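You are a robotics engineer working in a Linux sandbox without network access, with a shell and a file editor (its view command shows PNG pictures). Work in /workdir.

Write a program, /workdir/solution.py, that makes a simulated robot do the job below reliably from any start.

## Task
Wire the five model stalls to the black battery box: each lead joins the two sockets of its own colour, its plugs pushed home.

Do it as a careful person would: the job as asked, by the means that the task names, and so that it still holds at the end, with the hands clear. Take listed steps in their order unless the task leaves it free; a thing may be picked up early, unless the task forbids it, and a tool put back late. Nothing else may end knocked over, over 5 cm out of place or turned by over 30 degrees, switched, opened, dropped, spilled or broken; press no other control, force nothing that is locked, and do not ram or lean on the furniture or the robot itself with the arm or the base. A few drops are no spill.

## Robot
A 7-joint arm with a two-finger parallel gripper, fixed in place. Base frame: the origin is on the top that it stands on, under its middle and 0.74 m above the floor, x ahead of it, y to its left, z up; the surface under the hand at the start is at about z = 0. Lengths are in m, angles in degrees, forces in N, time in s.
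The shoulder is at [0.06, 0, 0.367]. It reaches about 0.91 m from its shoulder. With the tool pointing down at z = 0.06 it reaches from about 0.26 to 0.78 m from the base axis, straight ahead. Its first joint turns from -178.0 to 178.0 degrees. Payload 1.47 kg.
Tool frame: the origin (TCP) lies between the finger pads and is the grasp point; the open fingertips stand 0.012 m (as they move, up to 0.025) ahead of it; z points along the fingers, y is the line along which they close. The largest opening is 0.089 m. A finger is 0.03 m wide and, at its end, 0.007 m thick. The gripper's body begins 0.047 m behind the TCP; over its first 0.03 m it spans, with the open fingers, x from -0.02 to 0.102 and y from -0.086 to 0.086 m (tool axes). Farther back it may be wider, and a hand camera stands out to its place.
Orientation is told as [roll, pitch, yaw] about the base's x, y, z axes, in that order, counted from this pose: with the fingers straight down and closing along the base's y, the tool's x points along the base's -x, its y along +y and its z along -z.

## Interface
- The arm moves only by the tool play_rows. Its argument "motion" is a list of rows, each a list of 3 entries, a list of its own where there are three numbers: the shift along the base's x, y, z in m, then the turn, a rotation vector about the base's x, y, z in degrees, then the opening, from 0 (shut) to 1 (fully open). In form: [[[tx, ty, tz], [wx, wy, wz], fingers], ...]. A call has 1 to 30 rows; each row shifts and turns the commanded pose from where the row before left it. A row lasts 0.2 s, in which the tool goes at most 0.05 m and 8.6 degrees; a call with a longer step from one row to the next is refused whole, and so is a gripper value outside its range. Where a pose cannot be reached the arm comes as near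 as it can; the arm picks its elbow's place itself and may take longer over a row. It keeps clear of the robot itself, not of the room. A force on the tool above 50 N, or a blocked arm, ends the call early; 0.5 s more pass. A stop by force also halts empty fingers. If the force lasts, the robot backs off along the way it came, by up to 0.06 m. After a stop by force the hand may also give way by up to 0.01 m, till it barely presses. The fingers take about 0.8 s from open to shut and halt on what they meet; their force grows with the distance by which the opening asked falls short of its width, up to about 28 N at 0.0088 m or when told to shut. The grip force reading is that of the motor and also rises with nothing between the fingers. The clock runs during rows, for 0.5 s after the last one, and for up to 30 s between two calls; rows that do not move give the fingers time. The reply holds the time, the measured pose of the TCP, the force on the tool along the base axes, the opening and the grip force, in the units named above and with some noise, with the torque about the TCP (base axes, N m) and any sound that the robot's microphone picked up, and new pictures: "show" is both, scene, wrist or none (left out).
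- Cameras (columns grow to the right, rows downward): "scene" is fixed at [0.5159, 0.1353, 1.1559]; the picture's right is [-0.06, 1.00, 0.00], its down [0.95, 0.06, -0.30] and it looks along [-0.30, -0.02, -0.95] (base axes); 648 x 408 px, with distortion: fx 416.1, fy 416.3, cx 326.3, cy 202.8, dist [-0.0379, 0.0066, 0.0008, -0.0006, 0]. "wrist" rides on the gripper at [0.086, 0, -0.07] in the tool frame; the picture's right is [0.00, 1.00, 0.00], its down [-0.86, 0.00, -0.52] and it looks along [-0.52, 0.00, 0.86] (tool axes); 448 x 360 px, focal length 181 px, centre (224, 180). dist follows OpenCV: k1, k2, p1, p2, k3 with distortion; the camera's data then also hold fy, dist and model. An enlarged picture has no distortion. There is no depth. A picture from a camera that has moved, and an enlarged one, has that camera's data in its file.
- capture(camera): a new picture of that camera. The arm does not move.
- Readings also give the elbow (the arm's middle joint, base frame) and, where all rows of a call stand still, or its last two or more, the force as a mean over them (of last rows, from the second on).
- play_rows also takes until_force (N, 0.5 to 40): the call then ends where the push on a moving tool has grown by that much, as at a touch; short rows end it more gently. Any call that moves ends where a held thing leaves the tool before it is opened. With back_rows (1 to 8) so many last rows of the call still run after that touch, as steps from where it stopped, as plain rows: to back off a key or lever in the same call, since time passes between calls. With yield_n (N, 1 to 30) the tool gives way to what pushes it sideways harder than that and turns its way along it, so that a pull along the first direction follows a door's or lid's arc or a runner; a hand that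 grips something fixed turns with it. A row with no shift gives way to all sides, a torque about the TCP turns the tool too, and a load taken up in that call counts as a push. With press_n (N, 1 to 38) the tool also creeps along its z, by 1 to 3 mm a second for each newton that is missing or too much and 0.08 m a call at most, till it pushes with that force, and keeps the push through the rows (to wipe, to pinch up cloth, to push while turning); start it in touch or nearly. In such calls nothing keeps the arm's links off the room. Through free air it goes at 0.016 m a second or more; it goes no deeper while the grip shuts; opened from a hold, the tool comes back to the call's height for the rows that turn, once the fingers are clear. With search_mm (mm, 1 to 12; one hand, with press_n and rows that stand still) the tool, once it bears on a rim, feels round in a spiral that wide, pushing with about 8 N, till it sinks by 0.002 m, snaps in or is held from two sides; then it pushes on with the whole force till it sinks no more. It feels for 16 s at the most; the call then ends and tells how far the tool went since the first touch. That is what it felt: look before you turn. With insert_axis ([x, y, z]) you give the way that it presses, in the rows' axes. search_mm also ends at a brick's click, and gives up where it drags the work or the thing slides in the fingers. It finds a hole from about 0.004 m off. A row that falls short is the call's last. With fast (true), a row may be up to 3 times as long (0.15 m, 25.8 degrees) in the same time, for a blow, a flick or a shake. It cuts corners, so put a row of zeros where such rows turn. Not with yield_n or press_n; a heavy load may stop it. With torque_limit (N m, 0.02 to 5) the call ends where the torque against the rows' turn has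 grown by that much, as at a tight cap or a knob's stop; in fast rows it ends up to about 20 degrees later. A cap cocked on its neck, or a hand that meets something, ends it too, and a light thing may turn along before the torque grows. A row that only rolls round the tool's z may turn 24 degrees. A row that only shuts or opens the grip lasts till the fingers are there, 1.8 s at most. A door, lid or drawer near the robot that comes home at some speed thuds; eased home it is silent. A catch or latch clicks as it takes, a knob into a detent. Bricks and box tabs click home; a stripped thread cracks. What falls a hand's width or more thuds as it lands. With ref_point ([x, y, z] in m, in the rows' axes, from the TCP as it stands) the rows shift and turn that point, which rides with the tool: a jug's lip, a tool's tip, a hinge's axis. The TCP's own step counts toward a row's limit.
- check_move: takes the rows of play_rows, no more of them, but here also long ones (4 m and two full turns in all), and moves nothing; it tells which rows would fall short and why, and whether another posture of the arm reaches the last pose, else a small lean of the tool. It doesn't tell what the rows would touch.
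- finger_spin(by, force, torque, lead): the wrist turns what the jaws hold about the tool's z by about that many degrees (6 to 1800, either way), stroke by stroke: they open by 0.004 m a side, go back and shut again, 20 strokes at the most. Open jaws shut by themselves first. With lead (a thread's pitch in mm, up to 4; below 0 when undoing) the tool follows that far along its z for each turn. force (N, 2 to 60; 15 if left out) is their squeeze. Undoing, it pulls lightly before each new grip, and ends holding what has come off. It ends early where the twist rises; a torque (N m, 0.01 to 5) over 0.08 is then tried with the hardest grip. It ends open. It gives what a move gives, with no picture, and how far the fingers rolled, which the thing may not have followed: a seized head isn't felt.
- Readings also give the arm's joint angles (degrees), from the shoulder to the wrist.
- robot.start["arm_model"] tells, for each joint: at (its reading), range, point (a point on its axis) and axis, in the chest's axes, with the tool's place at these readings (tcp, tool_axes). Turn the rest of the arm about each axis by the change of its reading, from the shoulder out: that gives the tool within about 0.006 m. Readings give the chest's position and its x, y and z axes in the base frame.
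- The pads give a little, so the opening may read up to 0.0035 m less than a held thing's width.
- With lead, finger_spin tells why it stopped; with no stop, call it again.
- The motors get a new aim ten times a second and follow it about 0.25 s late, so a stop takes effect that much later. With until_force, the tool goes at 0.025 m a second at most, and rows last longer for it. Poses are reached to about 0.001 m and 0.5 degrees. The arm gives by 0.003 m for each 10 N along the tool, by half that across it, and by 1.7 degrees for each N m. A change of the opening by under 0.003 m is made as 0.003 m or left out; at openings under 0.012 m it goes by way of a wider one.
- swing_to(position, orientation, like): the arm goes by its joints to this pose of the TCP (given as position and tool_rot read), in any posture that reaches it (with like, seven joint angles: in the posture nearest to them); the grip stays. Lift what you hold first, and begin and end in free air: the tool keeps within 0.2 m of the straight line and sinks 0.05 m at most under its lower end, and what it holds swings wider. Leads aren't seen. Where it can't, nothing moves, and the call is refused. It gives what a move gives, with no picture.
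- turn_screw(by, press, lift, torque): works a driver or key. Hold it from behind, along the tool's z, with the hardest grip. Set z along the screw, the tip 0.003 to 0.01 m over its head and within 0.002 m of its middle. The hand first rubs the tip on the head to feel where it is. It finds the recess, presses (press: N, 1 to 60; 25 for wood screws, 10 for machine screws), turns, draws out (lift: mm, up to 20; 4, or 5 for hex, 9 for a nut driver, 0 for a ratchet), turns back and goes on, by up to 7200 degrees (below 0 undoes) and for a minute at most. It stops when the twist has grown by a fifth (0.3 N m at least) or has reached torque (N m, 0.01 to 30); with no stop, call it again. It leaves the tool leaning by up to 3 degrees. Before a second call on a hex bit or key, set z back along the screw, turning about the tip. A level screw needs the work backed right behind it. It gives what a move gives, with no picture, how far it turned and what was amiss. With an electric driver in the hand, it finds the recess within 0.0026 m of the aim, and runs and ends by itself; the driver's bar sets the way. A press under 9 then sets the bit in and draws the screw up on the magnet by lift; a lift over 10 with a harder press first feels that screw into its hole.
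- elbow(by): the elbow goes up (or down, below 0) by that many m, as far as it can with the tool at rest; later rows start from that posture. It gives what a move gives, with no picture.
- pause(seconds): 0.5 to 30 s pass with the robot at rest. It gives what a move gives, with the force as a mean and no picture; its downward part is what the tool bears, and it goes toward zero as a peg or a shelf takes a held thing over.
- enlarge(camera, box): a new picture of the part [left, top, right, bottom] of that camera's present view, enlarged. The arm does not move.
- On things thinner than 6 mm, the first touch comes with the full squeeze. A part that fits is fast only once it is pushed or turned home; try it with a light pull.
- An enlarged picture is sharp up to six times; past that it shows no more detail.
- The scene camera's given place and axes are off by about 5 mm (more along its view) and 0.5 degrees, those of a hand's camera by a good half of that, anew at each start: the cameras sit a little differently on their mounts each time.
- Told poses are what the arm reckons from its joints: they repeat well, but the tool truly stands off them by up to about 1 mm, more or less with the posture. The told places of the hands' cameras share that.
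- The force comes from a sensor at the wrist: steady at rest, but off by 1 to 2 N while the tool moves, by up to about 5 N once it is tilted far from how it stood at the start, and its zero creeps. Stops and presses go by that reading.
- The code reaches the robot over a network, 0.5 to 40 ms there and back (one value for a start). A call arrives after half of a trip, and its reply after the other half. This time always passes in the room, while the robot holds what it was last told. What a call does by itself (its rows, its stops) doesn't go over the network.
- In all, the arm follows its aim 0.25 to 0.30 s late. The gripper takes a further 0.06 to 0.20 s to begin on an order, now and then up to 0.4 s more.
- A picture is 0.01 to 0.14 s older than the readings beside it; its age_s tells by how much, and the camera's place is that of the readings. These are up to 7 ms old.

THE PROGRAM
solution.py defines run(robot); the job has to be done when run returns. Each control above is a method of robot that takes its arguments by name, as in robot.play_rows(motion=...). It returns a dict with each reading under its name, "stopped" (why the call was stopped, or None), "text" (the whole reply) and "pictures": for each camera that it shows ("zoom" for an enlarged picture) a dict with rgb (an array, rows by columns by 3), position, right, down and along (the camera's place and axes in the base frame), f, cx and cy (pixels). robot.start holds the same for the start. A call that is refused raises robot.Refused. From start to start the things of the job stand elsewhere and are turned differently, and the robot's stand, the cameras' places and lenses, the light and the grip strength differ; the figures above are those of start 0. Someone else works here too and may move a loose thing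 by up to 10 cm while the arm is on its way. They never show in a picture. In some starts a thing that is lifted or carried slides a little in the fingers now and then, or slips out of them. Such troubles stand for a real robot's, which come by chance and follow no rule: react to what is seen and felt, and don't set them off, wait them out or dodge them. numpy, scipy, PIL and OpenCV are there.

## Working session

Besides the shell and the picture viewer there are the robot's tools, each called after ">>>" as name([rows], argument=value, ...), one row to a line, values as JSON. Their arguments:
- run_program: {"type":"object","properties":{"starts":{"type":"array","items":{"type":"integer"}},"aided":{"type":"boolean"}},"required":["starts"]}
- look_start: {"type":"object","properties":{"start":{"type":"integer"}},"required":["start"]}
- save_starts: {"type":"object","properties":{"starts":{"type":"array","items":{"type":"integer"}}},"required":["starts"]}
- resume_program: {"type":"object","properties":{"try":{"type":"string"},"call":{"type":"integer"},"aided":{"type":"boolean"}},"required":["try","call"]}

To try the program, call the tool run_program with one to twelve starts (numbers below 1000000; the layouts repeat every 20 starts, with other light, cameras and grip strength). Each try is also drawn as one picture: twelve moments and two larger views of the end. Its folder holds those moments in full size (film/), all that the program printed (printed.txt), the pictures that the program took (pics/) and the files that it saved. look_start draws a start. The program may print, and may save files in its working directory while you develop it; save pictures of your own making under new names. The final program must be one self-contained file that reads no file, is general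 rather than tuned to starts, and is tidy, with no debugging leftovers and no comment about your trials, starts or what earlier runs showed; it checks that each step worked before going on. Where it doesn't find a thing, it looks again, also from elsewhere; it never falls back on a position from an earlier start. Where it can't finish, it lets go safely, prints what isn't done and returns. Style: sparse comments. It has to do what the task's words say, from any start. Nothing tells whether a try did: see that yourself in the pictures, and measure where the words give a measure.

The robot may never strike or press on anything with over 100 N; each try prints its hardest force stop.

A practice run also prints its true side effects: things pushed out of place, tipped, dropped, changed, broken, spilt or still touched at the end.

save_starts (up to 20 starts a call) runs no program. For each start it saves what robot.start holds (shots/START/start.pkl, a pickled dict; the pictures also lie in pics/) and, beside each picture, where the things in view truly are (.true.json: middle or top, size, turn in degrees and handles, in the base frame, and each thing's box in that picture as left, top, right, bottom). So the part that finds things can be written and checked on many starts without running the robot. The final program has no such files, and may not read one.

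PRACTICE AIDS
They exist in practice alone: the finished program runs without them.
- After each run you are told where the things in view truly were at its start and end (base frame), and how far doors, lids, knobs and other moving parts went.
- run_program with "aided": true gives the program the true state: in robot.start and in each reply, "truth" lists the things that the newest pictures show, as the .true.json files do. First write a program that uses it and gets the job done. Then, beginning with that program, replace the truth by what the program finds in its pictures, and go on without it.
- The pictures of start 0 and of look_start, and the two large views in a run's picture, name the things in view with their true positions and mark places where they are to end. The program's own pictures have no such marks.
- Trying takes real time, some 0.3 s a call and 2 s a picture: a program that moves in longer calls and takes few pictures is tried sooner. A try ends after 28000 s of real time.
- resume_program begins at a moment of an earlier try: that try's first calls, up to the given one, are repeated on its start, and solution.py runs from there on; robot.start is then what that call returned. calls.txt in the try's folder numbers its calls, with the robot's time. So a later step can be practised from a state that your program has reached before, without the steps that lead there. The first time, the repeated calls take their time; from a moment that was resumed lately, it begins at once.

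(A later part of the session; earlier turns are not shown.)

```bash
cd /workdir && ls && wc -l src/*.py && ls -la runs/011* | head -40
```

```text
base.py
build.py
devlib.py
exp1.py
exp2.py
geo.py
mont.py
order.txt
pics
runs
shots
solution.py
src
start0
t1.py
t2.py
t3.py
t4.py
t5.py
t6.py
t7.py
t_col.py
t_kin.py
topview.py
v
   84 src/arm.py
   50 src/dev.py
  499 src/job.py
  115 src/kin.py
  101 src/plug.py
  190 src/see.py
  125 src/world.py
 1164 total
runs/011_start0:
total 3996
drwxr-xr-x  4 agent agent    4096 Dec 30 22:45 .
drwxr-xr-x 19 agent agent    4096 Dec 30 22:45 ..
-rw-r--r--  1 agent agent     245 Jan  1  1970 calls.txt
drwxr-xr-x  2 agent agent    4096 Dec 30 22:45 film
-rw-r--r--  1 agent agent 1076320 Jan  1  1970 film.png
-rw-r--r--  1 agent agent    1110 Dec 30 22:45 log.txt
drwxr-xr-x  2 agent agent    4096 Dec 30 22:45 pics
-rw-r--r--  1 agent agent     723 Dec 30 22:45 printed.txt
-rw-r--r--  1 agent agent   57360 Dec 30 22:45 solution.py
-rw-r--r--  1 agent agent  486941 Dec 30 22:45 v000.pkl
-rw-r--r--  1 agent agent  486938 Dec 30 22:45 v001.pkl
-rw-r--r--  1 agent agent  486940 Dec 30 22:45 v002.pkl
-rw-r--r--  1 agent agent  486941 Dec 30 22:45 v003.pkl
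-rw-r--r--  1 agent agent  486941 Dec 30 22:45 v004.pkl
-rw-r--r--  1 agent agent  486941 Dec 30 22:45 v005.pkl

runs/011_start12:
total 4012
drwxr-xr-x  4 agent agent    4096 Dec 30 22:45 .
drwxr-xr-x 19 agent agent    4096 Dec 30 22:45 ..
-rw-r--r--  1 agent agent     247 Jan  1  1970 calls.txt
drwxr-xr-x  2 agent agent    4096 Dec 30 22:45 film
-rw-r--r--  1 agent agent 1091116 Jan  1  1970 film.png
-rw-r--r--  1 agent agent    1100 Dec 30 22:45 log.txt
drwxr-xr-x  2 agent agent    4096 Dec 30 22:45 pics
-rw-r--r--  1 agent agent     723 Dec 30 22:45 printed.txt
-rw-r--r--  1 agent agent   57360 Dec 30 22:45 solution.py
-rw-r--r--  1 agent agent  486941 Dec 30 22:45 v000.pkl
-rw-r--r--  1 agent agent  486941 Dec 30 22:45 v001.pkl
-rw-r--r--  1 agent agent  487166 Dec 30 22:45 v002.pkl
-rw-r--r--  1 agent agent  486941 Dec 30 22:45 v003.pkl
-rw-r--r--  1 agent agent  486941 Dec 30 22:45 v004.pkl
-rw-r--r--  1 agent agent  486941 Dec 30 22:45 v005.pkl

runs/011_start4:
total 49804
drwxr-xr-x  4 agent agent    4096 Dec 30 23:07 .
drwxr-xr-x 19 agent agent    4096 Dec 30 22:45 ..
```

```bash
cd /workdir && cat src/job.py
```

```text
HIGH = 0.25
CARRY = 0.19
CORD = 0.33
DEPTH = 0.009
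OPEN_WIDTH = 0.026
WORK = 30.0

# How a plug sits in the hand: its middle in the tool frame, and its pin's angle from the tool's z toward x.
Hold = namedtuple("Hold", "centre angle")


def hold_at(angle):
    """The hold at this angle in which the fingers just clear both the ground and the socket's face."""
    sin, cos = np.sin(np.radians(angle)), np.cos(np.radians(angle))
    along, up = np.array([sin, 0, cos]), np.sign(sin) * np.array([cos, 0, -sin])
    ahead = 0.0095 - 0.015 * abs(sin) if abs(angle) < 50 else -0.002 * cos
    return Hold(0.0245 * UP - ahead * along - (0.015 * abs(cos) - 0.0053) * up, angle)


def hand_pose(hold, centre, axis):
    """Where the hand is when it holds a plug that lies so: place, side and lean."""
    swing = np.degrees(np.arccos(-axis[..., 2]))
    side, lean = (bearing(axis), swing - hold.angle) if hold.angle > 0 else (bearing(-axis), -swing - hold.angle)
    return centre - tool_axes(side, lean) @ hold.centre, side, lean


def over_socket(hold, hole, side, height):
    """The hand's place when the pin's tip is that high over the hole."""
    return hole + (TIP + height) * UP - tool_axes(side, -hold.angle) @ hold.centre


def lifted(place, z):
    place = np.array(place)
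    place[..., 2] = np.maximum(place[..., 2], z)
    return place


def ways(start, ends, anchor, top=CARRY):
    """Up, across and down from one pose (place, side, lean) to each of several: places and turns, steps by ways.

    The ways bulge outward where the wrist would come near the robot's column, and stay within the cord's length.
    """
    share = np.r_[0, 0, np.linspace(0, 1, 11), 1, 1, 1][:, None]
    turns = tool_axes(start[1] + share * (ends[1] - start[1]), start[2] + share * (ends[2] - start[2]))
    places = lifted(start[0] + share[..., None] * (ends[0] - start[0]), top)
    wrist = places - 0.25 * turns[..., 2] - [0.06, 0, 0]
    bulge = np.sqrt(np.clip(0.28 ** 2 - wrist[..., 1] ** 2, 0, None)) - wrist[..., 0]
    places[2:-2, :, 0] += np.where(np.abs(wrist[..., 1]) < 0.28, np.clip(bulge, 0, 0.14), 0)[2:-2]
    places[-3] = (places[-4] + places[-2]) / 2
    places[0], places[1], places[-1] = start[0] + 0.03 * UP, lifted(start[0], 0.7 * top), ends[0]
    if anchor is not None:
        out = places[1:-2, :, :2] - anchor[:2]
        limit = np.sqrt(CORD ** 2 - (places[1:-2, :, 2:] - anchor[2]) ** 2)
        places[1:-2, :, :2] -= out * np.clip(1 - limit / np.linalg.norm(out, axis=2, keepdims=True), 0, 1)
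    return places, turns


class Job:
    def __init__(self, robot):
        self.robot = robot
        self.arm = Arm(robot)
        self.mount = np.zeros(6)
        self.wide = View(robot.start["pictures"]["wrist"], self.arm.tcp, self.arm.axes, self.arm.opening, self.mount)
        self.shut_hand, self.open_hand = hand_points(0.018), hand_points(OPEN_WIDTH)
        self.pose = self.terrain = None
        self.sockets, self.seated = {}, set()
        self.loose = {colour: [] for colour in COLOURS}

    # Moving and looking

    def rise(self):
        arm = self.arm
        for _ in range(3):
            if arm.place[2] > HIGH - 0.005 or arm.line(lifted(arm.place, HIGH)):
                return
            arm.line(arm.place + 0.03 * (UP + unit(arm.place * [1, 1, 0])))
        raise Stuck("the hand cannot be raised")

    def goto(self, place, turn, q):
        """Takes the empty hand up, across by the joints and down again."""
        arm = self.arm
        self.rise()
        top = lifted(place, HIGH)
        q = arm.kin.follow(q[None], top[None], turn[None], 12)[0][0]
        if not arm.swing(top, turn, q):
            middle = arm.kin.forward(0.5 * (arm.q + q)[None])
            arm.swing(lifted(middle[0][0], HIGH + 0.1), middle[1][0], 0.5 * (arm.q + q))
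            if not arm.swing(top, turn, q):
                return False
        return top[2] == place[2] or arm.line(place)

    def put_camera(self, spot, sides, lean):
        """Brings the hand camera to the spot, with the easiest of these sides."""
        sides = np.array(sides, float)
        turns = tool_axes(sides, lean)
        places = spot - turns @ LENS
        q, cost = self.arm.kin.postures(places, turns)
        cost += 0.25 * np.abs(q - self.arm.q).max(2)
        cost += 20 * np.clip(0.26 - np.linalg.norm((places - 0.25 * turns[:, :, 2])[:, :2] - [0.06, 0], axis=1), 0, 1)
        if self.terrain:
            cost += [np.inf if self.terrain.sink(self.open_hand, p, t)[0] > -0.03 else 0 for p, t in zip(places, turns)]
        for k in np.argsort(cost.min(0))[:4]:
            if np.isfinite(cost[:, k].min()) and self.goto(places[k], turns[k], q[cost[:, k].argmin(), k]):
                return
        raise Stuck("the camera cannot be brought there")

    def view(self, around=None, zoom=1.0):
        arm, wide = self.arm, self.wide
        if around is None:
            picture = self.robot.capture(camera="wrist")["pictures"]["wrist"]
        else:
            size = np.array(wide.rgb.shape[1::-1])
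            box = np.round(size / zoom)
            middle = wide.project(wide.tcp + wide.tool @ arm.axes.T @ (around - arm.tcp))
            corner = np.clip(np.round(middle - box / 2), 0, size - box)
            picture = self.robot.enlarge(camera="wrist", box=[int(x) for x in (*corner, *(corner + box))])
            picture = picture["pictures"]["zoom"]
        return View(picture, arm.tcp, arm.axes, arm.opening, self.mount)

    def stereo(self, around, zoom=2.0, sides=np.arange(-165, 180, 30)):
        """Two enlarged views of a place from above, a hand's length apart."""
        arm = self.arm
        arm.set_width(0.0887)
        self.put_camera(np.array([*around[:2], 0.36]), sides, 16.0)
        middle, views = arm.place.copy(), []
        for way in (-1, 1):
            arm.line(middle + way * 0.085 * arm.turn[:, 1])
            views.append(self.view(np.array([*around[:2], 0.02]), zoom))
        return views

    # The model

    def holes(self):
        return placed(HOLES, self.pose)

    def redraw(self, but=None):
        self.terrain.build(self.pose, self.seated, [p for plugs in self.loose.values() for p in plugs if p is not but])

    def survey(self):
        views = []
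        for spot, sides, lean in (((0.28, 0.14, 0.43), (120, 135), 31), ((0.4, 0.27, 0.46), (65, 80), 40),
                                  ((0.4, -0.27, 0.46), (-65, -80), 40), ((0.28, -0.1, 0.43), (-120, -135), 31)):
            self.put_camera(np.array(spot), sides, lean)
            views.append(self.view())
        self.pose, score = find_model(views)
        log('model', self.pose, score)  # DEV
        if score < 0.35:
            raise Stuck("the model is not to be seen")
        self.terrain = Terrain(views, self.pose)
        return views

    def calibrate(self, views):
        """Finds the camera's true mount and the model's exact pose from the sockets."""
        middle = placed(np.array([-0.03, 0, 0.03]), self.pose)
        for side in (-75, 75):
            self.put_camera(middle + 0.11 * heading(side) + 0.29 * UP, (side - 15, side, side + 15), 0.0)
            views.append(self.view(middle, 1.8))
        sights = sight_holes(views, self.pose, 0.012)
        if len(sights) < 15:
            raise Stuck("too few sockets are seen")

        def residual(x):
            for view in views:
                view.set_mount(x[:6])
            weights = [[1 / max(0.0003, 0.3 * v.depth(middle) / v.f)] for v, _, _ in sights]
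            return np.r_[(misses(sights, placed(HOLES, x[6:])) * weights).ravel(), x[:3] / 0.003, x[3:6] / 0.005]

        x = least_squares(residual, np.r_[self.mount, self.pose], loss="soft_l1", x_scale=0.001).x
        log('calibrate', len(sights), x, np.percentile(np.abs(residual(x)), [50, 90, 100]))  # DEV
        self.mount, self.pose = x[:6], x[6:]
        for view in views + [self.wide]:
            view.set_mount(self.mount)
        rings = self.holes()[:, None] + 0.0095 * heading(np.arange(0.0, 360.0, 20.0))
        shares = np.array([plan_view(views, lambda v: v.tints[c], rings).mean(1) for c in COLOURS])
        box, stall = (linear_sum_assignment(-shares[:, k:k + 5])[1] + k for k in (0, 5))
        self.sockets = {c: (int(b), int(s)) for c, b, s in zip(COLOURS, box, stall)}
        log('sockets', self.sockets)  # DEV

    def track(self, views, reach=0.008):
        """Corrects the model's pose by the empty sockets in the views; gives the ones that were seen."""
        sights = sight_holes(views, self.pose, reach, self.seated)
        if sights:
            def residual(x):
                weights = [[1 / (0.003 * v.depth(self.holes()[k]))] for v, k, _ in sights]
                return np.r_[(misses(sights, placed(HOLES, x)) * weights).ravel(), (x - self.pose) / [0.004, 0.004, 0.02]]

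            pose = least_squares(residual, self.pose, loss="cauchy", x_scale=[1, 1, 10]).x
            good = np.linalg.norm(misses(sights, placed(HOLES, pose)), axis=1) < 0.0015
            log('track', [k for _, k, _ in sights], good.sum(), (pose - self.pose) * 1000)  # DEV
            self.pose = pose
            sights = [s for s, ok in zip(sights, good) if ok]
        return sights

    # Loose plugs

    def usable(self, view, colour):
        """The part of a view in which this colour can only belong to a loose lead."""
        mask = view.clear.copy()
        box, stall = self.sockets[colour]
        y = HOLES[stall, 1]
        parts = [HOLES[box] + 0.0135 * heading(np.arange(0.0, 360.0, 30.0)),
                 HOLES[stall] + corners((-0.018, 0.018), (-0.018, 0.018), (-0.012, 0.001)),
                 corners((0.043, 0.06), (y - 0.028, y + 0.028), (0.016, 0.04)),
                 corners((0.042,), (y - 0.031, y + 0.031), (0.064, 0.072)).tolist()
                 + corners((0.102,), (y - 0.031, y + 0.031), (0.075, 0.084)).tolist()]
        parts += [HOLES[k] + corners((-0.009, 0.009), (-0.009, 0.009), (0, 0.036)) for k in (box, stall)
                  if k in self.seated]
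        if colour == "white":
            parts.append(corners((0.044, 0.06), (-0.155, 0.155), (0.016, 0.04)))
        for part in parts:
            pixels = np.clip(view.project(placed(np.array(part), self.pose)), -5000, 5000)
            cv2.fillConvexPoly(mask, cv2.convexHull(np.int32(np.round(pixels))), 0.0)
        return mask

    def plugs_in(self, views, colour, around):
        plugs = find_plugs(views, colour, [self.usable(v, colour) for v in views], around, 0.24)
        plugs = [p for p in plugs if self.terrain.at(self.terrain.clutter, p.centre) < 0.035]
        log('plugs', colour, [(p.centre.round(3), round(bearing(p.axis)), round(np.degrees(p.axis[2])), round(p.match, 2), plug_error(colour, p)) for p in plugs])  # DEV
        return [self.settled(p) for p in plugs[:len(self.empty(colour))]]

    def settled(self, plug):
        """The plug laid flat on the ground, if it was seen about so."""
        ground = self.terrain.at(self.terrain.ground, plug.centre + np.outer([-0.013, 0, 0.013], plug.axis))
        if np.ptp(ground) == 0 and -0.007 < plug.centre[2] - ground[0] - 0.006 < 0.003 and abs(plug.axis[2]) < 0.2:
            return Plug(np.array([*plug.centre[:2], ground[0] + 0.006]), heading(bearing(plug.axis)), plug.match)
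        return plug

    def empty(self, colour):
        return [k for k in self.sockets[colour] if k not in self.seated]

    def anchor(self, colour):
        """Where the cord leaves the plug that is home already, if one is."""
        for k in self.sockets[colour]:
            if k in self.seated:
                return self.holes()[k] + 0.04 * UP
        return None

    def find(self, colour):
        """Looks for the loose plugs of a lead where they were, then farther afield."""
        known = [p.centre for p in self.loose[colour]]
        aims = [np.mean(known, 0)] if known else []
        aims += list(placed(np.array([[0, y, 0] for y in (0, 0.25, -0.25)] + [[0.17, y, 0] for y in (0.17, -0.17)]
                                     + [[0, 0.42, 0], [0, -0.42, 0]]), self.pose))
        for n, aim in enumerate(aims):
            try:
                views = self.stereo(aim, 2.0 if n == 0 else 1.6)
            except Stuck:
                continue
            plugs = self.plugs_in(views, colour, aim)
            if plugs:
                self.loose[colour] = plugs
                return plugs
        raise Stuck(f"no loose {colour} plug is to be seen")

    # Planning

    def grasps(self, plug, angles):
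        """The clear and reachable ways to take a plug: cost, hold, pose and posture."""
        found = []
        for angle in angles:
            hold = hold_at(angle)
            place, side, lean = hand_pose(hold, plug.centre, plug.axis)
            turn = tool_axes(side, lean)
            hard, soft = self.terrain.sink(self.open_hand, place, turn)
            log('grasp', angle, round(side), round(lean), round(hard, 4), round(soft, 3))  # DEV
            if hard > 0.003:
                continue
            place = place + max(hard, 0) * UP
            up = np.linspace(place, lifted(place, HIGH), 4)[:, None]
            q, cost = self.arm.kin.postures(place[None], turn[None])
            best_by_wind = {q[k, 0, 6] > 0: q[k, 0] for k in np.argsort(-cost[:, 0]) if np.isfinite(cost[k, 0])}
            for posture in best_by_wind.values():
                strain = self.arm.kin.track(posture, up, np.tile(turn, (4, 1, 1, 1)))[1][0]
                if np.isfinite(strain):
                    found.append((0.5 * strain + soft, hold, (place, side, lean), posture))
        return found

    def clear_sides(self, hold, socket):
        """The sides from which the hand can push a plug home: sides, the hand's places and costs."""
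        sides = np.arange(-180.0, 180.0, 5.0)
        ends = over_socket(hold, self.holes()[socket], sides, -DEPTH)
        hard, soft = np.array([self.terrain.sink(self.shut_hand, p, t)
                               for p, t in zip(ends, tool_axes(sides, -hold.angle))]).T
        return sides[hard < -0.001], ends[hard < -0.001], soft[hard < -0.001]

    def carries(self, start, q, hold, socket, anchor):
        """The clear and reachable ways to bring a held plug over a socket, best first: cost and poses."""
        sides, ends, soft = self.clear_sides(hold, socket)
        if not len(sides):
            return []
        turned = (sides - start[1]) % 360
        turned, ends, soft = np.r_[turned, turned - 360], np.r_[ends, ends], np.r_[soft, soft]
        places, turns = ways(start, (ends, start[1] + turned, -hold.angle), anchor)
        strain = self.arm.kin.track(q, places, turns)[1]
        cost = 0.5 * strain + soft + (turned / 150) ** 2
        log('carries', socket, [(int(wrap(start[1] + turned[k])), int(turned[k]), round(cost[k], 1), round(soft[k], 1)) for k in np.argsort(cost)[:2]])  # DEV
        return [(cost[k], list(zip(places[:, k], turns[:, k]))) for k in np.argsort(cost) if np.isfinite(cost[k])]

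    def shifts(self, start, q, hold, socket, other, anchor):
        """Ways to lay a held plug down where it can be gripped for plugging in, best first."""
        terrain, kin, work = self.terrain, self.arm.kin, hold_at(WORK)
        spots = grid(other[:2] - 0.27, other[:2] + 0.28, 0.03, 0).reshape(-1, 3)
        spots = spots[np.abs(np.linalg.norm((spots - other)[:, :2], axis=1) - 0.2) < 0.075]
        spots[:, 2] = terrain.at(terrain.ground, spots)
        floor = spots[:, None] + np.vstack([r * heading(np.arange(0.0, 360.0, 30.0)) for r in (0.015, 0.034)])
        spots = spots[(terrain.at(terrain.hard, floor) == np.float32(spots[:, 2:])).all(1)] + 0.006 * UP
        spots, turned = np.repeat(spots, 24, 0), np.tile(np.arange(-180.0, 180.0, 15.0), len(spots))
        axes = np.sign(hold.angle) * heading(start[1] + turned)
        places, sides, leans = hand_pose(work, spots, axes)
        turns = tool_axes(sides, leans)
        hard, soft = np.reshape([terrain.sink(self.open_hand[::5], p, t) for p, t in zip(places, turns)], (-1, 2)).T
        bend = wrap(bearing(other - spots) - bearing(-axes))
        cost = 10 * soft + 3 * np.linalg.norm(spots - start[0], axis=1) + (turned / 200) ** 2 + (bend / 130) ** 2
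        keep = [k for k in np.argsort(cost) if hard[k] < 0.0005][:400]
        ready_sides, ready, ready_cost = self.clear_sides(work, socket)
        if not keep or not len(ready):
            return []
        ready_q, strain = kin.postures(ready, tool_axes(ready_sides, -WORK))
        laid_q, laid_strain = kin.postures(places[keep], turns[keep])
        wind = np.degrees(laid_q[..., 6, None] - ready_q[..., 6].ravel())
        onward = (0.5 * (strain + 2 * ready_cost).ravel() + (wind / 150) ** 2).min(2)
        cost[keep] += (0.5 * laid_strain + onward).min(0)
        keep = sorted(keep, key=lambda k: cost[k])[:60]
        cost, turned = cost[keep], turned[keep]
        ends, _, leans = hand_pose(hold, spots[keep], axes[keep])
        way = ways(start, (ends, start[1] + turned, leans), anchor)
        whole = way
        if hold.angle > 0:
            share = np.linspace(0, 1, 4)[:, None]
            whole = (np.r_[way[0], ends + share[..., None] * (places[keep] - ends)],
                     np.r_[way[1], tool_axes(sides[keep], leans + share * (90 - WORK - leans))])
        cost += 0.3 * kin.track(q, *whole)[1]
        cost += [np.inf if terrain.sink(self.open_hand, p, t)[0] > 0.002 else 0 for p, t in zip(ends, way[1][-1])]
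        log('shifts', [(spots[keep][k].round(3), int(bearing(axes[keep][k])), int(turned[k]), round(cost[k], 1)) for k in np.argsort(cost)[:2]])  # DEV
        return [(cost[k], list(zip(way[0][:, k], way[1][:, k]))) for k in np.argsort(cost) if np.isfinite(cost[k])]

    # Handling

    def here(self):
        return (self.arm.place, *side_and_lean(self.arm.turn))

    def sight(self, colour, plug, zoom):
        """The plug's pose from one close view, taking its height and slope as known."""
        view = self.view(plug.centre, zoom)
        patch = Patch(view, view.tints[colour], self.usable(view, colour), plug.centre)
        seen = fit_plug([patch], plug.centre, plug.axis, (0.02, 0.02, 0.0005, 1.0, 0.01), (0.006, 0.003, 0.0012))
        log('sight', ((seen.centre - plug.centre) * 1000).round(1), round(wrap(bearing(seen.axis) - bearing(plug.axis))), round(seen.match, 2), plug_error(colour, seen))  # DEV
        if seen.match < 0.5:
            raise Stuck(f"the {colour} plug is no longer where it was seen")
        return seen

    def grip_pose(self, plug, hold):
        place, side, lean = hand_pose(hold, plug.centre, plug.axis)
        turn = tool_axes(side, lean)
        hard = self.terrain.sink(self.open_hand, place, turn)[0]
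        if hard > 0.004:
            raise Stuck("there is no room round the plug")
        return place + max(hard, 0) * UP, turn

    def close_at(self, place):
        """Feels for the ground at about this place and shuts the fingers just over it."""
        arm = self.arm
        if arm.line(place - 0.003 * UP, step=0.002, until_force=3):
            arm.line(place)
        else:
            arm.line(arm.place + 0.0008 * UP)
        log('touch', ((arm.tcp - place) * 1000).round(1))  # DEV
        if not 0.0095 < arm.fingers(0.0) < 0.0135:
            raise Stuck("the fingers missed the plug")

    def pick(self, colour, plug, hold, pose, q):
        arm = self.arm
        arm.set_width(OPEN_WIDTH)
        if not self.goto(pose[0] + 0.06 * UP, tool_axes(*pose[1:]), q):
            raise Stuck(f"the hand cannot be brought over the {colour} plug")
        place, turn = self.grip_pose(self.sight(colour, plug, 2.5), hold)
        if not arm.play([(place + 0.03 * UP, turn), (place + 0.007 * UP, turn)], step=0.015):
            raise Stuck("the hand was stopped over the plug")
        self.close_at(place)

    def regrip(self, colour, hold):
        """Sets the plug down and, with the fingers kept close beside it, tilts the hand to the working hold."""
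        arm = self.arm
        axis = heading(side_and_lean(arm.turn)[0])
        plug = Plug(arm.place + arm.turn @ hold.centre, axis * np.sign(hold.angle), 1.0)
        plug.centre[2] = self.terrain.at(self.terrain.ground, plug.centre) + 0.006
        self.loose[colour][0] = plug
        if not arm.line(arm.place - 0.014 * UP, step=0.002, until_force=2.5):
            arm.line(arm.place + 0.001 * UP)
        if hold.angle < 0:
            raise Stuck(f"the {colour} plug was laid down to be taken the other way round")
        arm.fingers(0.0156)
        poses = [hand_pose(hold_at(a), plug.centre + 0.0025 * UP, axis) for a in np.linspace(hold.angle, WORK, 5)[1:]]
        if not arm.play([(place, tool_axes(side, lean)) for place, side, lean in poses]):
            raise Stuck("the hand was stopped as it tilted")
        seen = self.sight(colour, plug, 2.5)
        if abs(wrap(bearing(seen.axis) - bearing(axis))) > 20:
            raise Stuck(f"the {colour} plug sprang away")
        place = self.grip_pose(plug._replace(centre=plug.centre + (seen.centre - plug.centre) @ axis * axis),
                               hold_at(WORK))[0]
        arm.line(place + 0.0025 * UP, step=0.01)
        self.close_at(place)

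    def let_go(self):
        arm = self.arm
        arm.fingers(0.02)
        self.rise()

    def run_way(self, options, short):
        """Follows the best way that is in the arm's reach, ending that much above its end."""
        for k in sorted({*range(4), *range(4, 24, 3)}):
            if k < len(options) and self.arm.in_reach(options[k][1]):
                *poses, (place, turn) = options[k][1]
                if not self.arm.play(poses + [(place + short * UP, turn)]):
                    raise Stuck("the arm was stopped on its way")
                return True
        return False

    def plug_in(self, colour, hold, socket):
        arm = self.arm
        sights = self.track([self.view(self.holes()[socket], 1.6)])
        held_log(self, colour, 'over')  # DEV
        hole, side = self.holes()[socket], side_and_lean(arm.turn)[0]
        touch = over_socket(hold, hole, side, 0.0)
        if not arm.play([(touch + 0.02 * UP, arm.turn), (touch + 0.005 * UP, arm.turn)], step=0.015):
            raise Stuck("the hand was stopped over the socket")
        arm.line(touch - 0.012 * UP, step=0.002, until_force=3)
        log('contact', ((arm.tcp - touch) * 1000).round(1))  # DEV
        for force in (20, 34):
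            reply = arm.still(10, press_n=force, search_mm=4, insert_axis=[0, 0, -1])
            arm.rebase()
            log('pressed', force, ((arm.tcp - touch) * 1000).round(1), reply.get("heard"), str(reply["stopped"])[:60])  # DEV
            if "snap" in str(reply.get("heard")):
                self.seated.add(socket)
                return
        held_log(self, colour, 'failed')  # DEV
        raise Stuck(f"the {colour} plug did not go home")

    def step(self, colour):
        """Takes one loose plug of a lead to its socket."""
        plugs = self.find(colour)
        plugs.sort(key=lambda p: np.linalg.norm(p.centre[:2] - self.pose[:2]))
        plug, holes, anchor = plugs[0], self.holes(), self.anchor(colour)
        other = anchor if anchor is not None else plugs[1].centre if plugs[1:] else plug.centre - 0.1 * plug.axis
        socket = min(self.empty(colour), key=lambda k: np.linalg.norm(holes[k] - other))
        self.redraw(but=plug)
        plans = [(cost + more, hold, pose, q) for cost, hold, pose, q in self.grasps(plug, [WORK]) if cost < 2.5
                 for more, _ in self.carries(pose, q, hold, socket, anchor)[:1] if more < 6]
        direct = bool(plans)
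        if not direct:
            plans = [(cost + abs(hold.angle - 75) / 60, hold, pose, q) for cost, hold, pose, q
                     in self.grasps(plug, (45.0, 60.0, 75.0, 90.0, 110.0, -70.0, -90.0, -110.0, -130.0))]
        if not plans:
            raise Stuck(f"the {colour} plug lies out of the fingers' reach")
        _, hold, pose, q = min(plans, key=lambda plan: plan[0])
        log('plan', direct, hold.angle, np.degrees(q).round())  # DEV
        self.pick(colour, plug, hold, pose, q)
        held_log(self, colour, 'gripped')  # DEV
        for _ in range(3):
            if direct and self.run_way(self.carries(self.here(), self.arm.q, hold, socket, anchor), DEPTH + 0.05):
                self.plug_in(colour, hold, socket)
                del self.loose[colour][0]
                return
            if not self.run_way(self.shifts(self.here(), self.arm.q, hold, socket, other, anchor), 0.01):
                break
            self.regrip(colour, hold)
            held_log(self, colour, 'regripped')  # DEV
            direct, hold = True, hold_at(WORK)
        raise Stuck(f"the arm finds no way with the {colour} plug")

    def work(self):
        self.calibrate(self.survey())
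        for board in self.terrain.boards:
            middle = np.array([*board.mean(0), 0.0])
            views = self.stereo(middle, 1.6)
            for colour in COLOURS:
                self.loose[colour] = self.loose[colour] or self.plugs_in(views, colour, middle)
        order = sorted(COLOURS, key=lambda c: min([np.linalg.norm(p.centre[:2] - self.pose[:2]) for p in self.loose[c]],
                                                  default=1.0))
        for colour in order:
            for _ in range(4):
                if self.empty(colour):
                    log('=====', colour, self.arm.state['time'])  # DEV
                    try:
                        self.step(colour)
                    except Stuck as trouble:
                        print(trouble)
                        log('STUCK', trouble)  # DEV
                    self.let_go()


def run(robot):
    robot = Spy(robot)  # DEV
    job = Job(robot)
    job.work()
    job.stereo(np.array([*job.pose[:2], 0]), 1.8)  # DEV
    print("seated", sorted(job.seated))
```

```bash
cd /workdir && cat src/kin.py src/arm.py src/dev.py
```

```text
from collections import namedtuple

import numpy as np
import cv2
from scipy.optimize import least_squares, linear_sum_assignment
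from scipy.spatial.transform import Rotation

UP = np.array([0.0, 0.0, 1.0])
TOOL_DOWN = np.diag([-1.0, 1.0, -1.0])
POLE = np.array([-0.10, 0.168])


def unit(v):
    return v / np.linalg.norm(v, axis=-1, keepdims=True)


def heading(deg):
    a = np.radians(deg)
    return np.stack([np.cos(a), np.sin(a), np.zeros_like(a)], -1)


def bearing(v):
    return np.degrees(np.arctan2(v[..., 1], v[..., 0]))


def wrap(deg):
    return (deg + 180.0) % 360.0 - 180.0


def tool_axes(side, lean):
    """Hand with its camera toward the bearing `side`, the fingers swung that way by `lean`."""
    angles = np.stack(np.broadcast_arrays(lean, side - 180.0), -1)
    turns = Rotation.from_euler("yz", angles.reshape(-1, 2), degrees=True).as_matrix() @ TOOL_DOWN
    return turns.reshape(angles.shape[:-1] + (3, 3))


def side_and_lean(turn):
    side = bearing(np.cross(UP, turn[:, 1]))
    return side, np.degrees(np.arctan2(turn[:, 2] @ heading(side), -turn[2, 2]))


class Kinematics:
    def __init__(self, start):
        model = start["arm_model"]
        chest = np.array(start["chest position"])
        self.zero = np.radians(model["at"])
        self.low, self.high = np.radians(model["range"]).T
        self.points = np.array(model["point"]) + chest
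        self.axes = unit(np.array(model["axis"]))
        self.tcp = np.array(model["tcp"]) + chest
        self.tool = np.array(model["tool_axes"]).T
        self.skew = np.array([np.cross(np.eye(3), a) for a in self.axes])

    def forward(self, q):
        n = len(q)
        rot, shift = np.tile(np.eye(3), (n, 1, 1)), np.zeros((n, 3))
        points, axes = np.empty((n, 7, 3)), np.empty((n, 7, 3))
        for j in range(7):
            points[:, j] = rot @ self.points[j] + shift
            axes[:, j] = rot @ self.axes[j]
            a = (q[:, j] - self.zero[j])[:, None, None]
            k = self.skew[j]
            rot = rot @ (np.eye(3) + np.sin(a) * k + (1 - np.cos(a)) * (k @ k))
            shift = points[:, j] - rot @ self.points[j]
        return rot @ self.tcp + shift, rot @ self.tool, points, axes

    def follow(self, q, places, turns, rounds, settle=0.0):
        """Joints near q that reach the poses, and by how much they miss."""
        for k in range(rounds + 1):
            tcp, rot, points, axes = self.forward(q)
            twist = Rotation.from_matrix(turns @ rot.transpose(0, 2, 1)).as_rotvec()
            error = np.hstack([places - tcp, 0.2 * twist])
            if k == rounds:
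                return q, np.linalg.norm(error, axis=1)
            jac = np.concatenate([np.cross(axes, tcp[:, None] - points), 0.2 * axes], 2)
            room = np.minimum(q - self.low, self.high - q)
            drift = 0.5 * np.sign(self.low + self.high - 2 * q) * np.clip(0.15 - room, 0, None)
            drift[:, 2] -= settle * q[:, 2] * (k < rounds - 3)
            weighted = np.clip(room / 0.1, 0.05, 1.0)[:, :, None] * jac
            gram = jac.transpose(0, 2, 1) @ weighted + 2e-5 * np.eye(6)
            rest = error - np.einsum("nji,nj->ni", jac, drift)
            step = (weighted @ np.linalg.solve(gram, rest[:, :, None]))[:, :, 0] + drift
            step /= np.maximum(1.0, np.abs(step).max(1, keepdims=True) / 0.3)
            q = np.clip(q + step, self.low + 0.01, self.high - 0.01)

    def postures(self, places, turns):
        """Elbow-up postures for each pose, with the last joint wound three ways, and their costs."""
        wrist = places - 0.25 * turns[:, :, 2]
        out = bearing(wrist - self.points[0])
        last = wrap(out - bearing(np.cross(UP, turns[:, :, 1])))
        seeds = np.tile([0.0, 20.0, 0.0, 130.0, 0.0, 60.0, 0.0], (3, len(places), 1))
        seeds[:, :, 0] = out
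        seeds[:, :, 6] = np.clip([last, last - 360.0, last + 360.0], -160, 160)
        q, miss = self.follow(np.radians(seeds.reshape(-1, 7)), np.tile(places, (3, 1)),
                              np.tile(turns, (3, 1, 1)), 30, settle=0.15)
        return q.reshape(3, -1, 7), np.where(miss < 0.001, self.strain(q), np.inf).reshape(3, -1)

    def track(self, q, places, turns):
        """Follows several ways at once (steps by ways); gives the last joints and the worst cost of each."""
        q, cost = np.tile(q, (places.shape[1], 1)), 0.0
        for place, turn in zip(places, turns):
            q, miss = self.follow(q, place, turn, 6, settle=0.1)
            cost = np.maximum(cost, np.where(miss < 0.002, self.strain(q), np.inf))
        return q, cost

    def strain(self, q):
        """How awkward a posture is: elbow out or near the pole, joints folded, stretched or near their ends."""
        deg, joints = np.degrees(q), self.forward(q)[2]
        across = unit(np.cross(joints[:, 4] - joints[:, 0], UP))
        elbow_out = np.einsum("ni,ni->n", joints[:, 3] - joints[:, 0], across)
        to_pole = np.linalg.norm(joints[:, 2:, :2] - POLE, axis=2).min(1)
        excess = [np.abs(elbow_out) / 0.18, np.abs(deg[:, 4]) / 120, (deg[:, 3] - 150) / 12, (22 - deg[:, 5]) / 15,
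                  (np.abs(deg[:, 6]) - 160) / 15, (0.15 - to_pole) / 0.02]
        self.parts = np.clip(excess, 0, None) ** 2  # DEV
        return np.sum(np.clip(excess, 0, None) ** 2, 0)


class Stuck(Exception):
    """A step did not go as it should."""


class Arm:
    """Keeps the commanded pose and turns poses into rows."""

    def __init__(self, robot):
        self.robot = robot
        self.kin = Kinematics(robot.start)
        self.grip = 1.0
        self.note(robot.start)
        self.rebase()

    def note(self, reply):
        self.state = reply
        self.q = np.radians(reply["joint angles"])
        self.tcp = np.array(reply["position"])
        self.axes = Rotation.from_euler("xyz", reply["tool_rot"], degrees=True).as_matrix() @ TOOL_DOWN
        self.opening = reply["opening"]
        return reply

    def rebase(self):
        self.place, self.turn = self.tcp.copy(), self.axes.copy()

    def rows(self, poses, step, swing):
        rows = []
        place, turn = self.place, self.turn
        for next_place, next_turn in poses:
            shift = next_place - place
            twist = Rotation.from_matrix(next_turn @ turn.T).as_rotvec(degrees=True)
            n = int(max(1, np.ceil(np.linalg.norm(shift) / step), np.ceil(np.linalg.norm(twist) / swing)))
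            rows += [[(shift / n).tolist(), (twist / n).tolist(), self.grip]] * n
            place, turn = next_place, next_turn
        return rows

    def in_reach(self, poses):
        try:
            return not self.robot.check_move(motion=self.rows(poses, 1.0, 90.0)).get("would fall short")
        except self.robot.Refused:
            return False

    def play(self, poses, step=0.035, **options):
        """Runs through the poses; true if the last one was reached without a stop."""
        rows = self.rows(poses, step, 7.0)
        for k in range(0, len(rows), 30):
            if self.note(self.robot.play_rows(motion=rows[k:k + 30], **options))["stopped"]:
                self.rebase()
                return False
        self.place, self.turn = np.array(poses[-1][0]), poses[-1][1]
        off = Rotation.from_matrix(self.turn @ self.axes.T).magnitude()
        if np.linalg.norm(self.place - self.tcp) > 0.008 or off > 0.05:
            self.rebase()
            return False
        return True

    def line(self, place, turn=None, **options):
        return self.play([(np.asarray(place, float), self.turn if turn is None else turn)], **options)

    def still(self, rows=1, **options):
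        return self.note(self.robot.play_rows(motion=[[[0, 0, 0], [0, 0, 0], self.grip]] * rows, **options))

    def set_width(self, width):
        """The opening for the rows to come."""
        self.grip = float(np.clip(width / 0.0887, 0.0, 1.0))

    def fingers(self, width):
        self.set_width(width)
        return self.still()["opening"]

    def swing(self, place, turn, q):
        angles = Rotation.from_matrix(turn @ TOOL_DOWN).as_euler("xyz", degrees=True)
        try:
            self.note(self.robot.swing_to(position=place.tolist(), orientation=angles.tolist(),
                                          like=np.degrees(q).tolist()))
        except self.robot.Refused:
            return False
        self.rebase()
        if self.state["stopped"] or np.linalg.norm(self.tcp - place) > 0.004:
            return False
        self.place, self.turn = place.copy(), turn
        return True


import pickle, time
np.set_printoptions(precision=4, suppress=True, linewidth=220, legacy='1.25') if np.__version__ >= '2' else np.set_printoptions(precision=4, suppress=True, linewidth=220)
TRUTH = {'now': [], 'n': 0, 'call': 0}
def log(*a):
    with open('log.txt', 'a') as f:
        print(*a, file=f)
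def true_plugs(colour):
    out = []
    for t in TRUTH['now']:
        if t['name'] == colour + ' plug':
            tilt = np.radians(t['tilt']); ax = -np.cos(tilt) * UP + np.sin(tilt) * heading(t['yaw'] - 90.0)
            out.append((np.array(t['centre']) + 0.001 * ax, ax))
    return out
def plug_error(colour, p):
    T = true_plugs(colour)
    if not T: return ''
    c, ax = min(T, key=lambda t: np.linalg.norm(t[0] - p.centre))
    return f'err{((p.centre - c) * 1000).round(1)}mm {np.degrees(np.arccos(np.clip(abs(ax @ p.axis), -1, 1))):.0f}deg'
def held_log(job, colour, tag):
    a = job.arm
    job.view(a.tcp + a.axes @ np.array([-0.005, 0, 0.028]), 4.0)
    T = true_plugs(colour)
    if T:
        c, ax = min(T, key=lambda t: np.linalg.norm(t[0] - a.tcp)); ax = ax @ a.axes
        if ax[0] < 0 and ax[2] < 0: c = c - 0.002 * (a.axes @ ax); ax = -ax
        log('  held', tag, ((c - a.tcp) @ a.axes * 1000).round(1), round(np.degrees(np.arctan2(ax[0], ax[2]))), 'world', c.round(4), 'pic', TRUTH['n'] - 1)
class Spy:
    def __init__(self, robot):
        self.r = robot; self.start = self.last = robot.start; self.Refused = robot.Refused
    def __getattr__(self, name):
        def call(**kw):
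            TRUTH['call'] += 1
            try:
                d = getattr(self.r, name)(**kw)
            except self.Refused as e:
                log('  #', TRUTH['call'], name, 'REFUSED', str(e)[:200]); raise
            if name == 'check_move':
                if d.get('would fall short'): log('  # check', str(d.get('would fall short'))[:200])
            elif name in ('capture', 'enlarge'):
                pic = dict(list(d['pictures'].values())[0]); TRUTH['now'] = d.get('truth') or []
                e = self.last; pic.update(tcp=np.array(e['position']), R=Rotation.from_euler('xyz', e['tool_rot'], degrees=True).as_matrix() @ TOOL_DOWN, opening=e['opening'], truth=d.get('truth'))
                pickle.dump(pic, open(f"v{TRUTH['n']:03d}.pkl", 'wb')); log('  # pic', TRUTH['n']); TRUTH['n'] += 1
            else:
                self.last = d
                opts = {k: v for k, v in kw.items() if k in ('until_force', 'press_n')}
                log('  #', TRUTH['call'], name[:5], opts or '', d['time'], d['position'], np.round(d['joint angles']).astype(int), d['opening'], d['ft_force'], d.get('heard') or '', (d['stopped'] or '')[:90])
            return d
        return call
```

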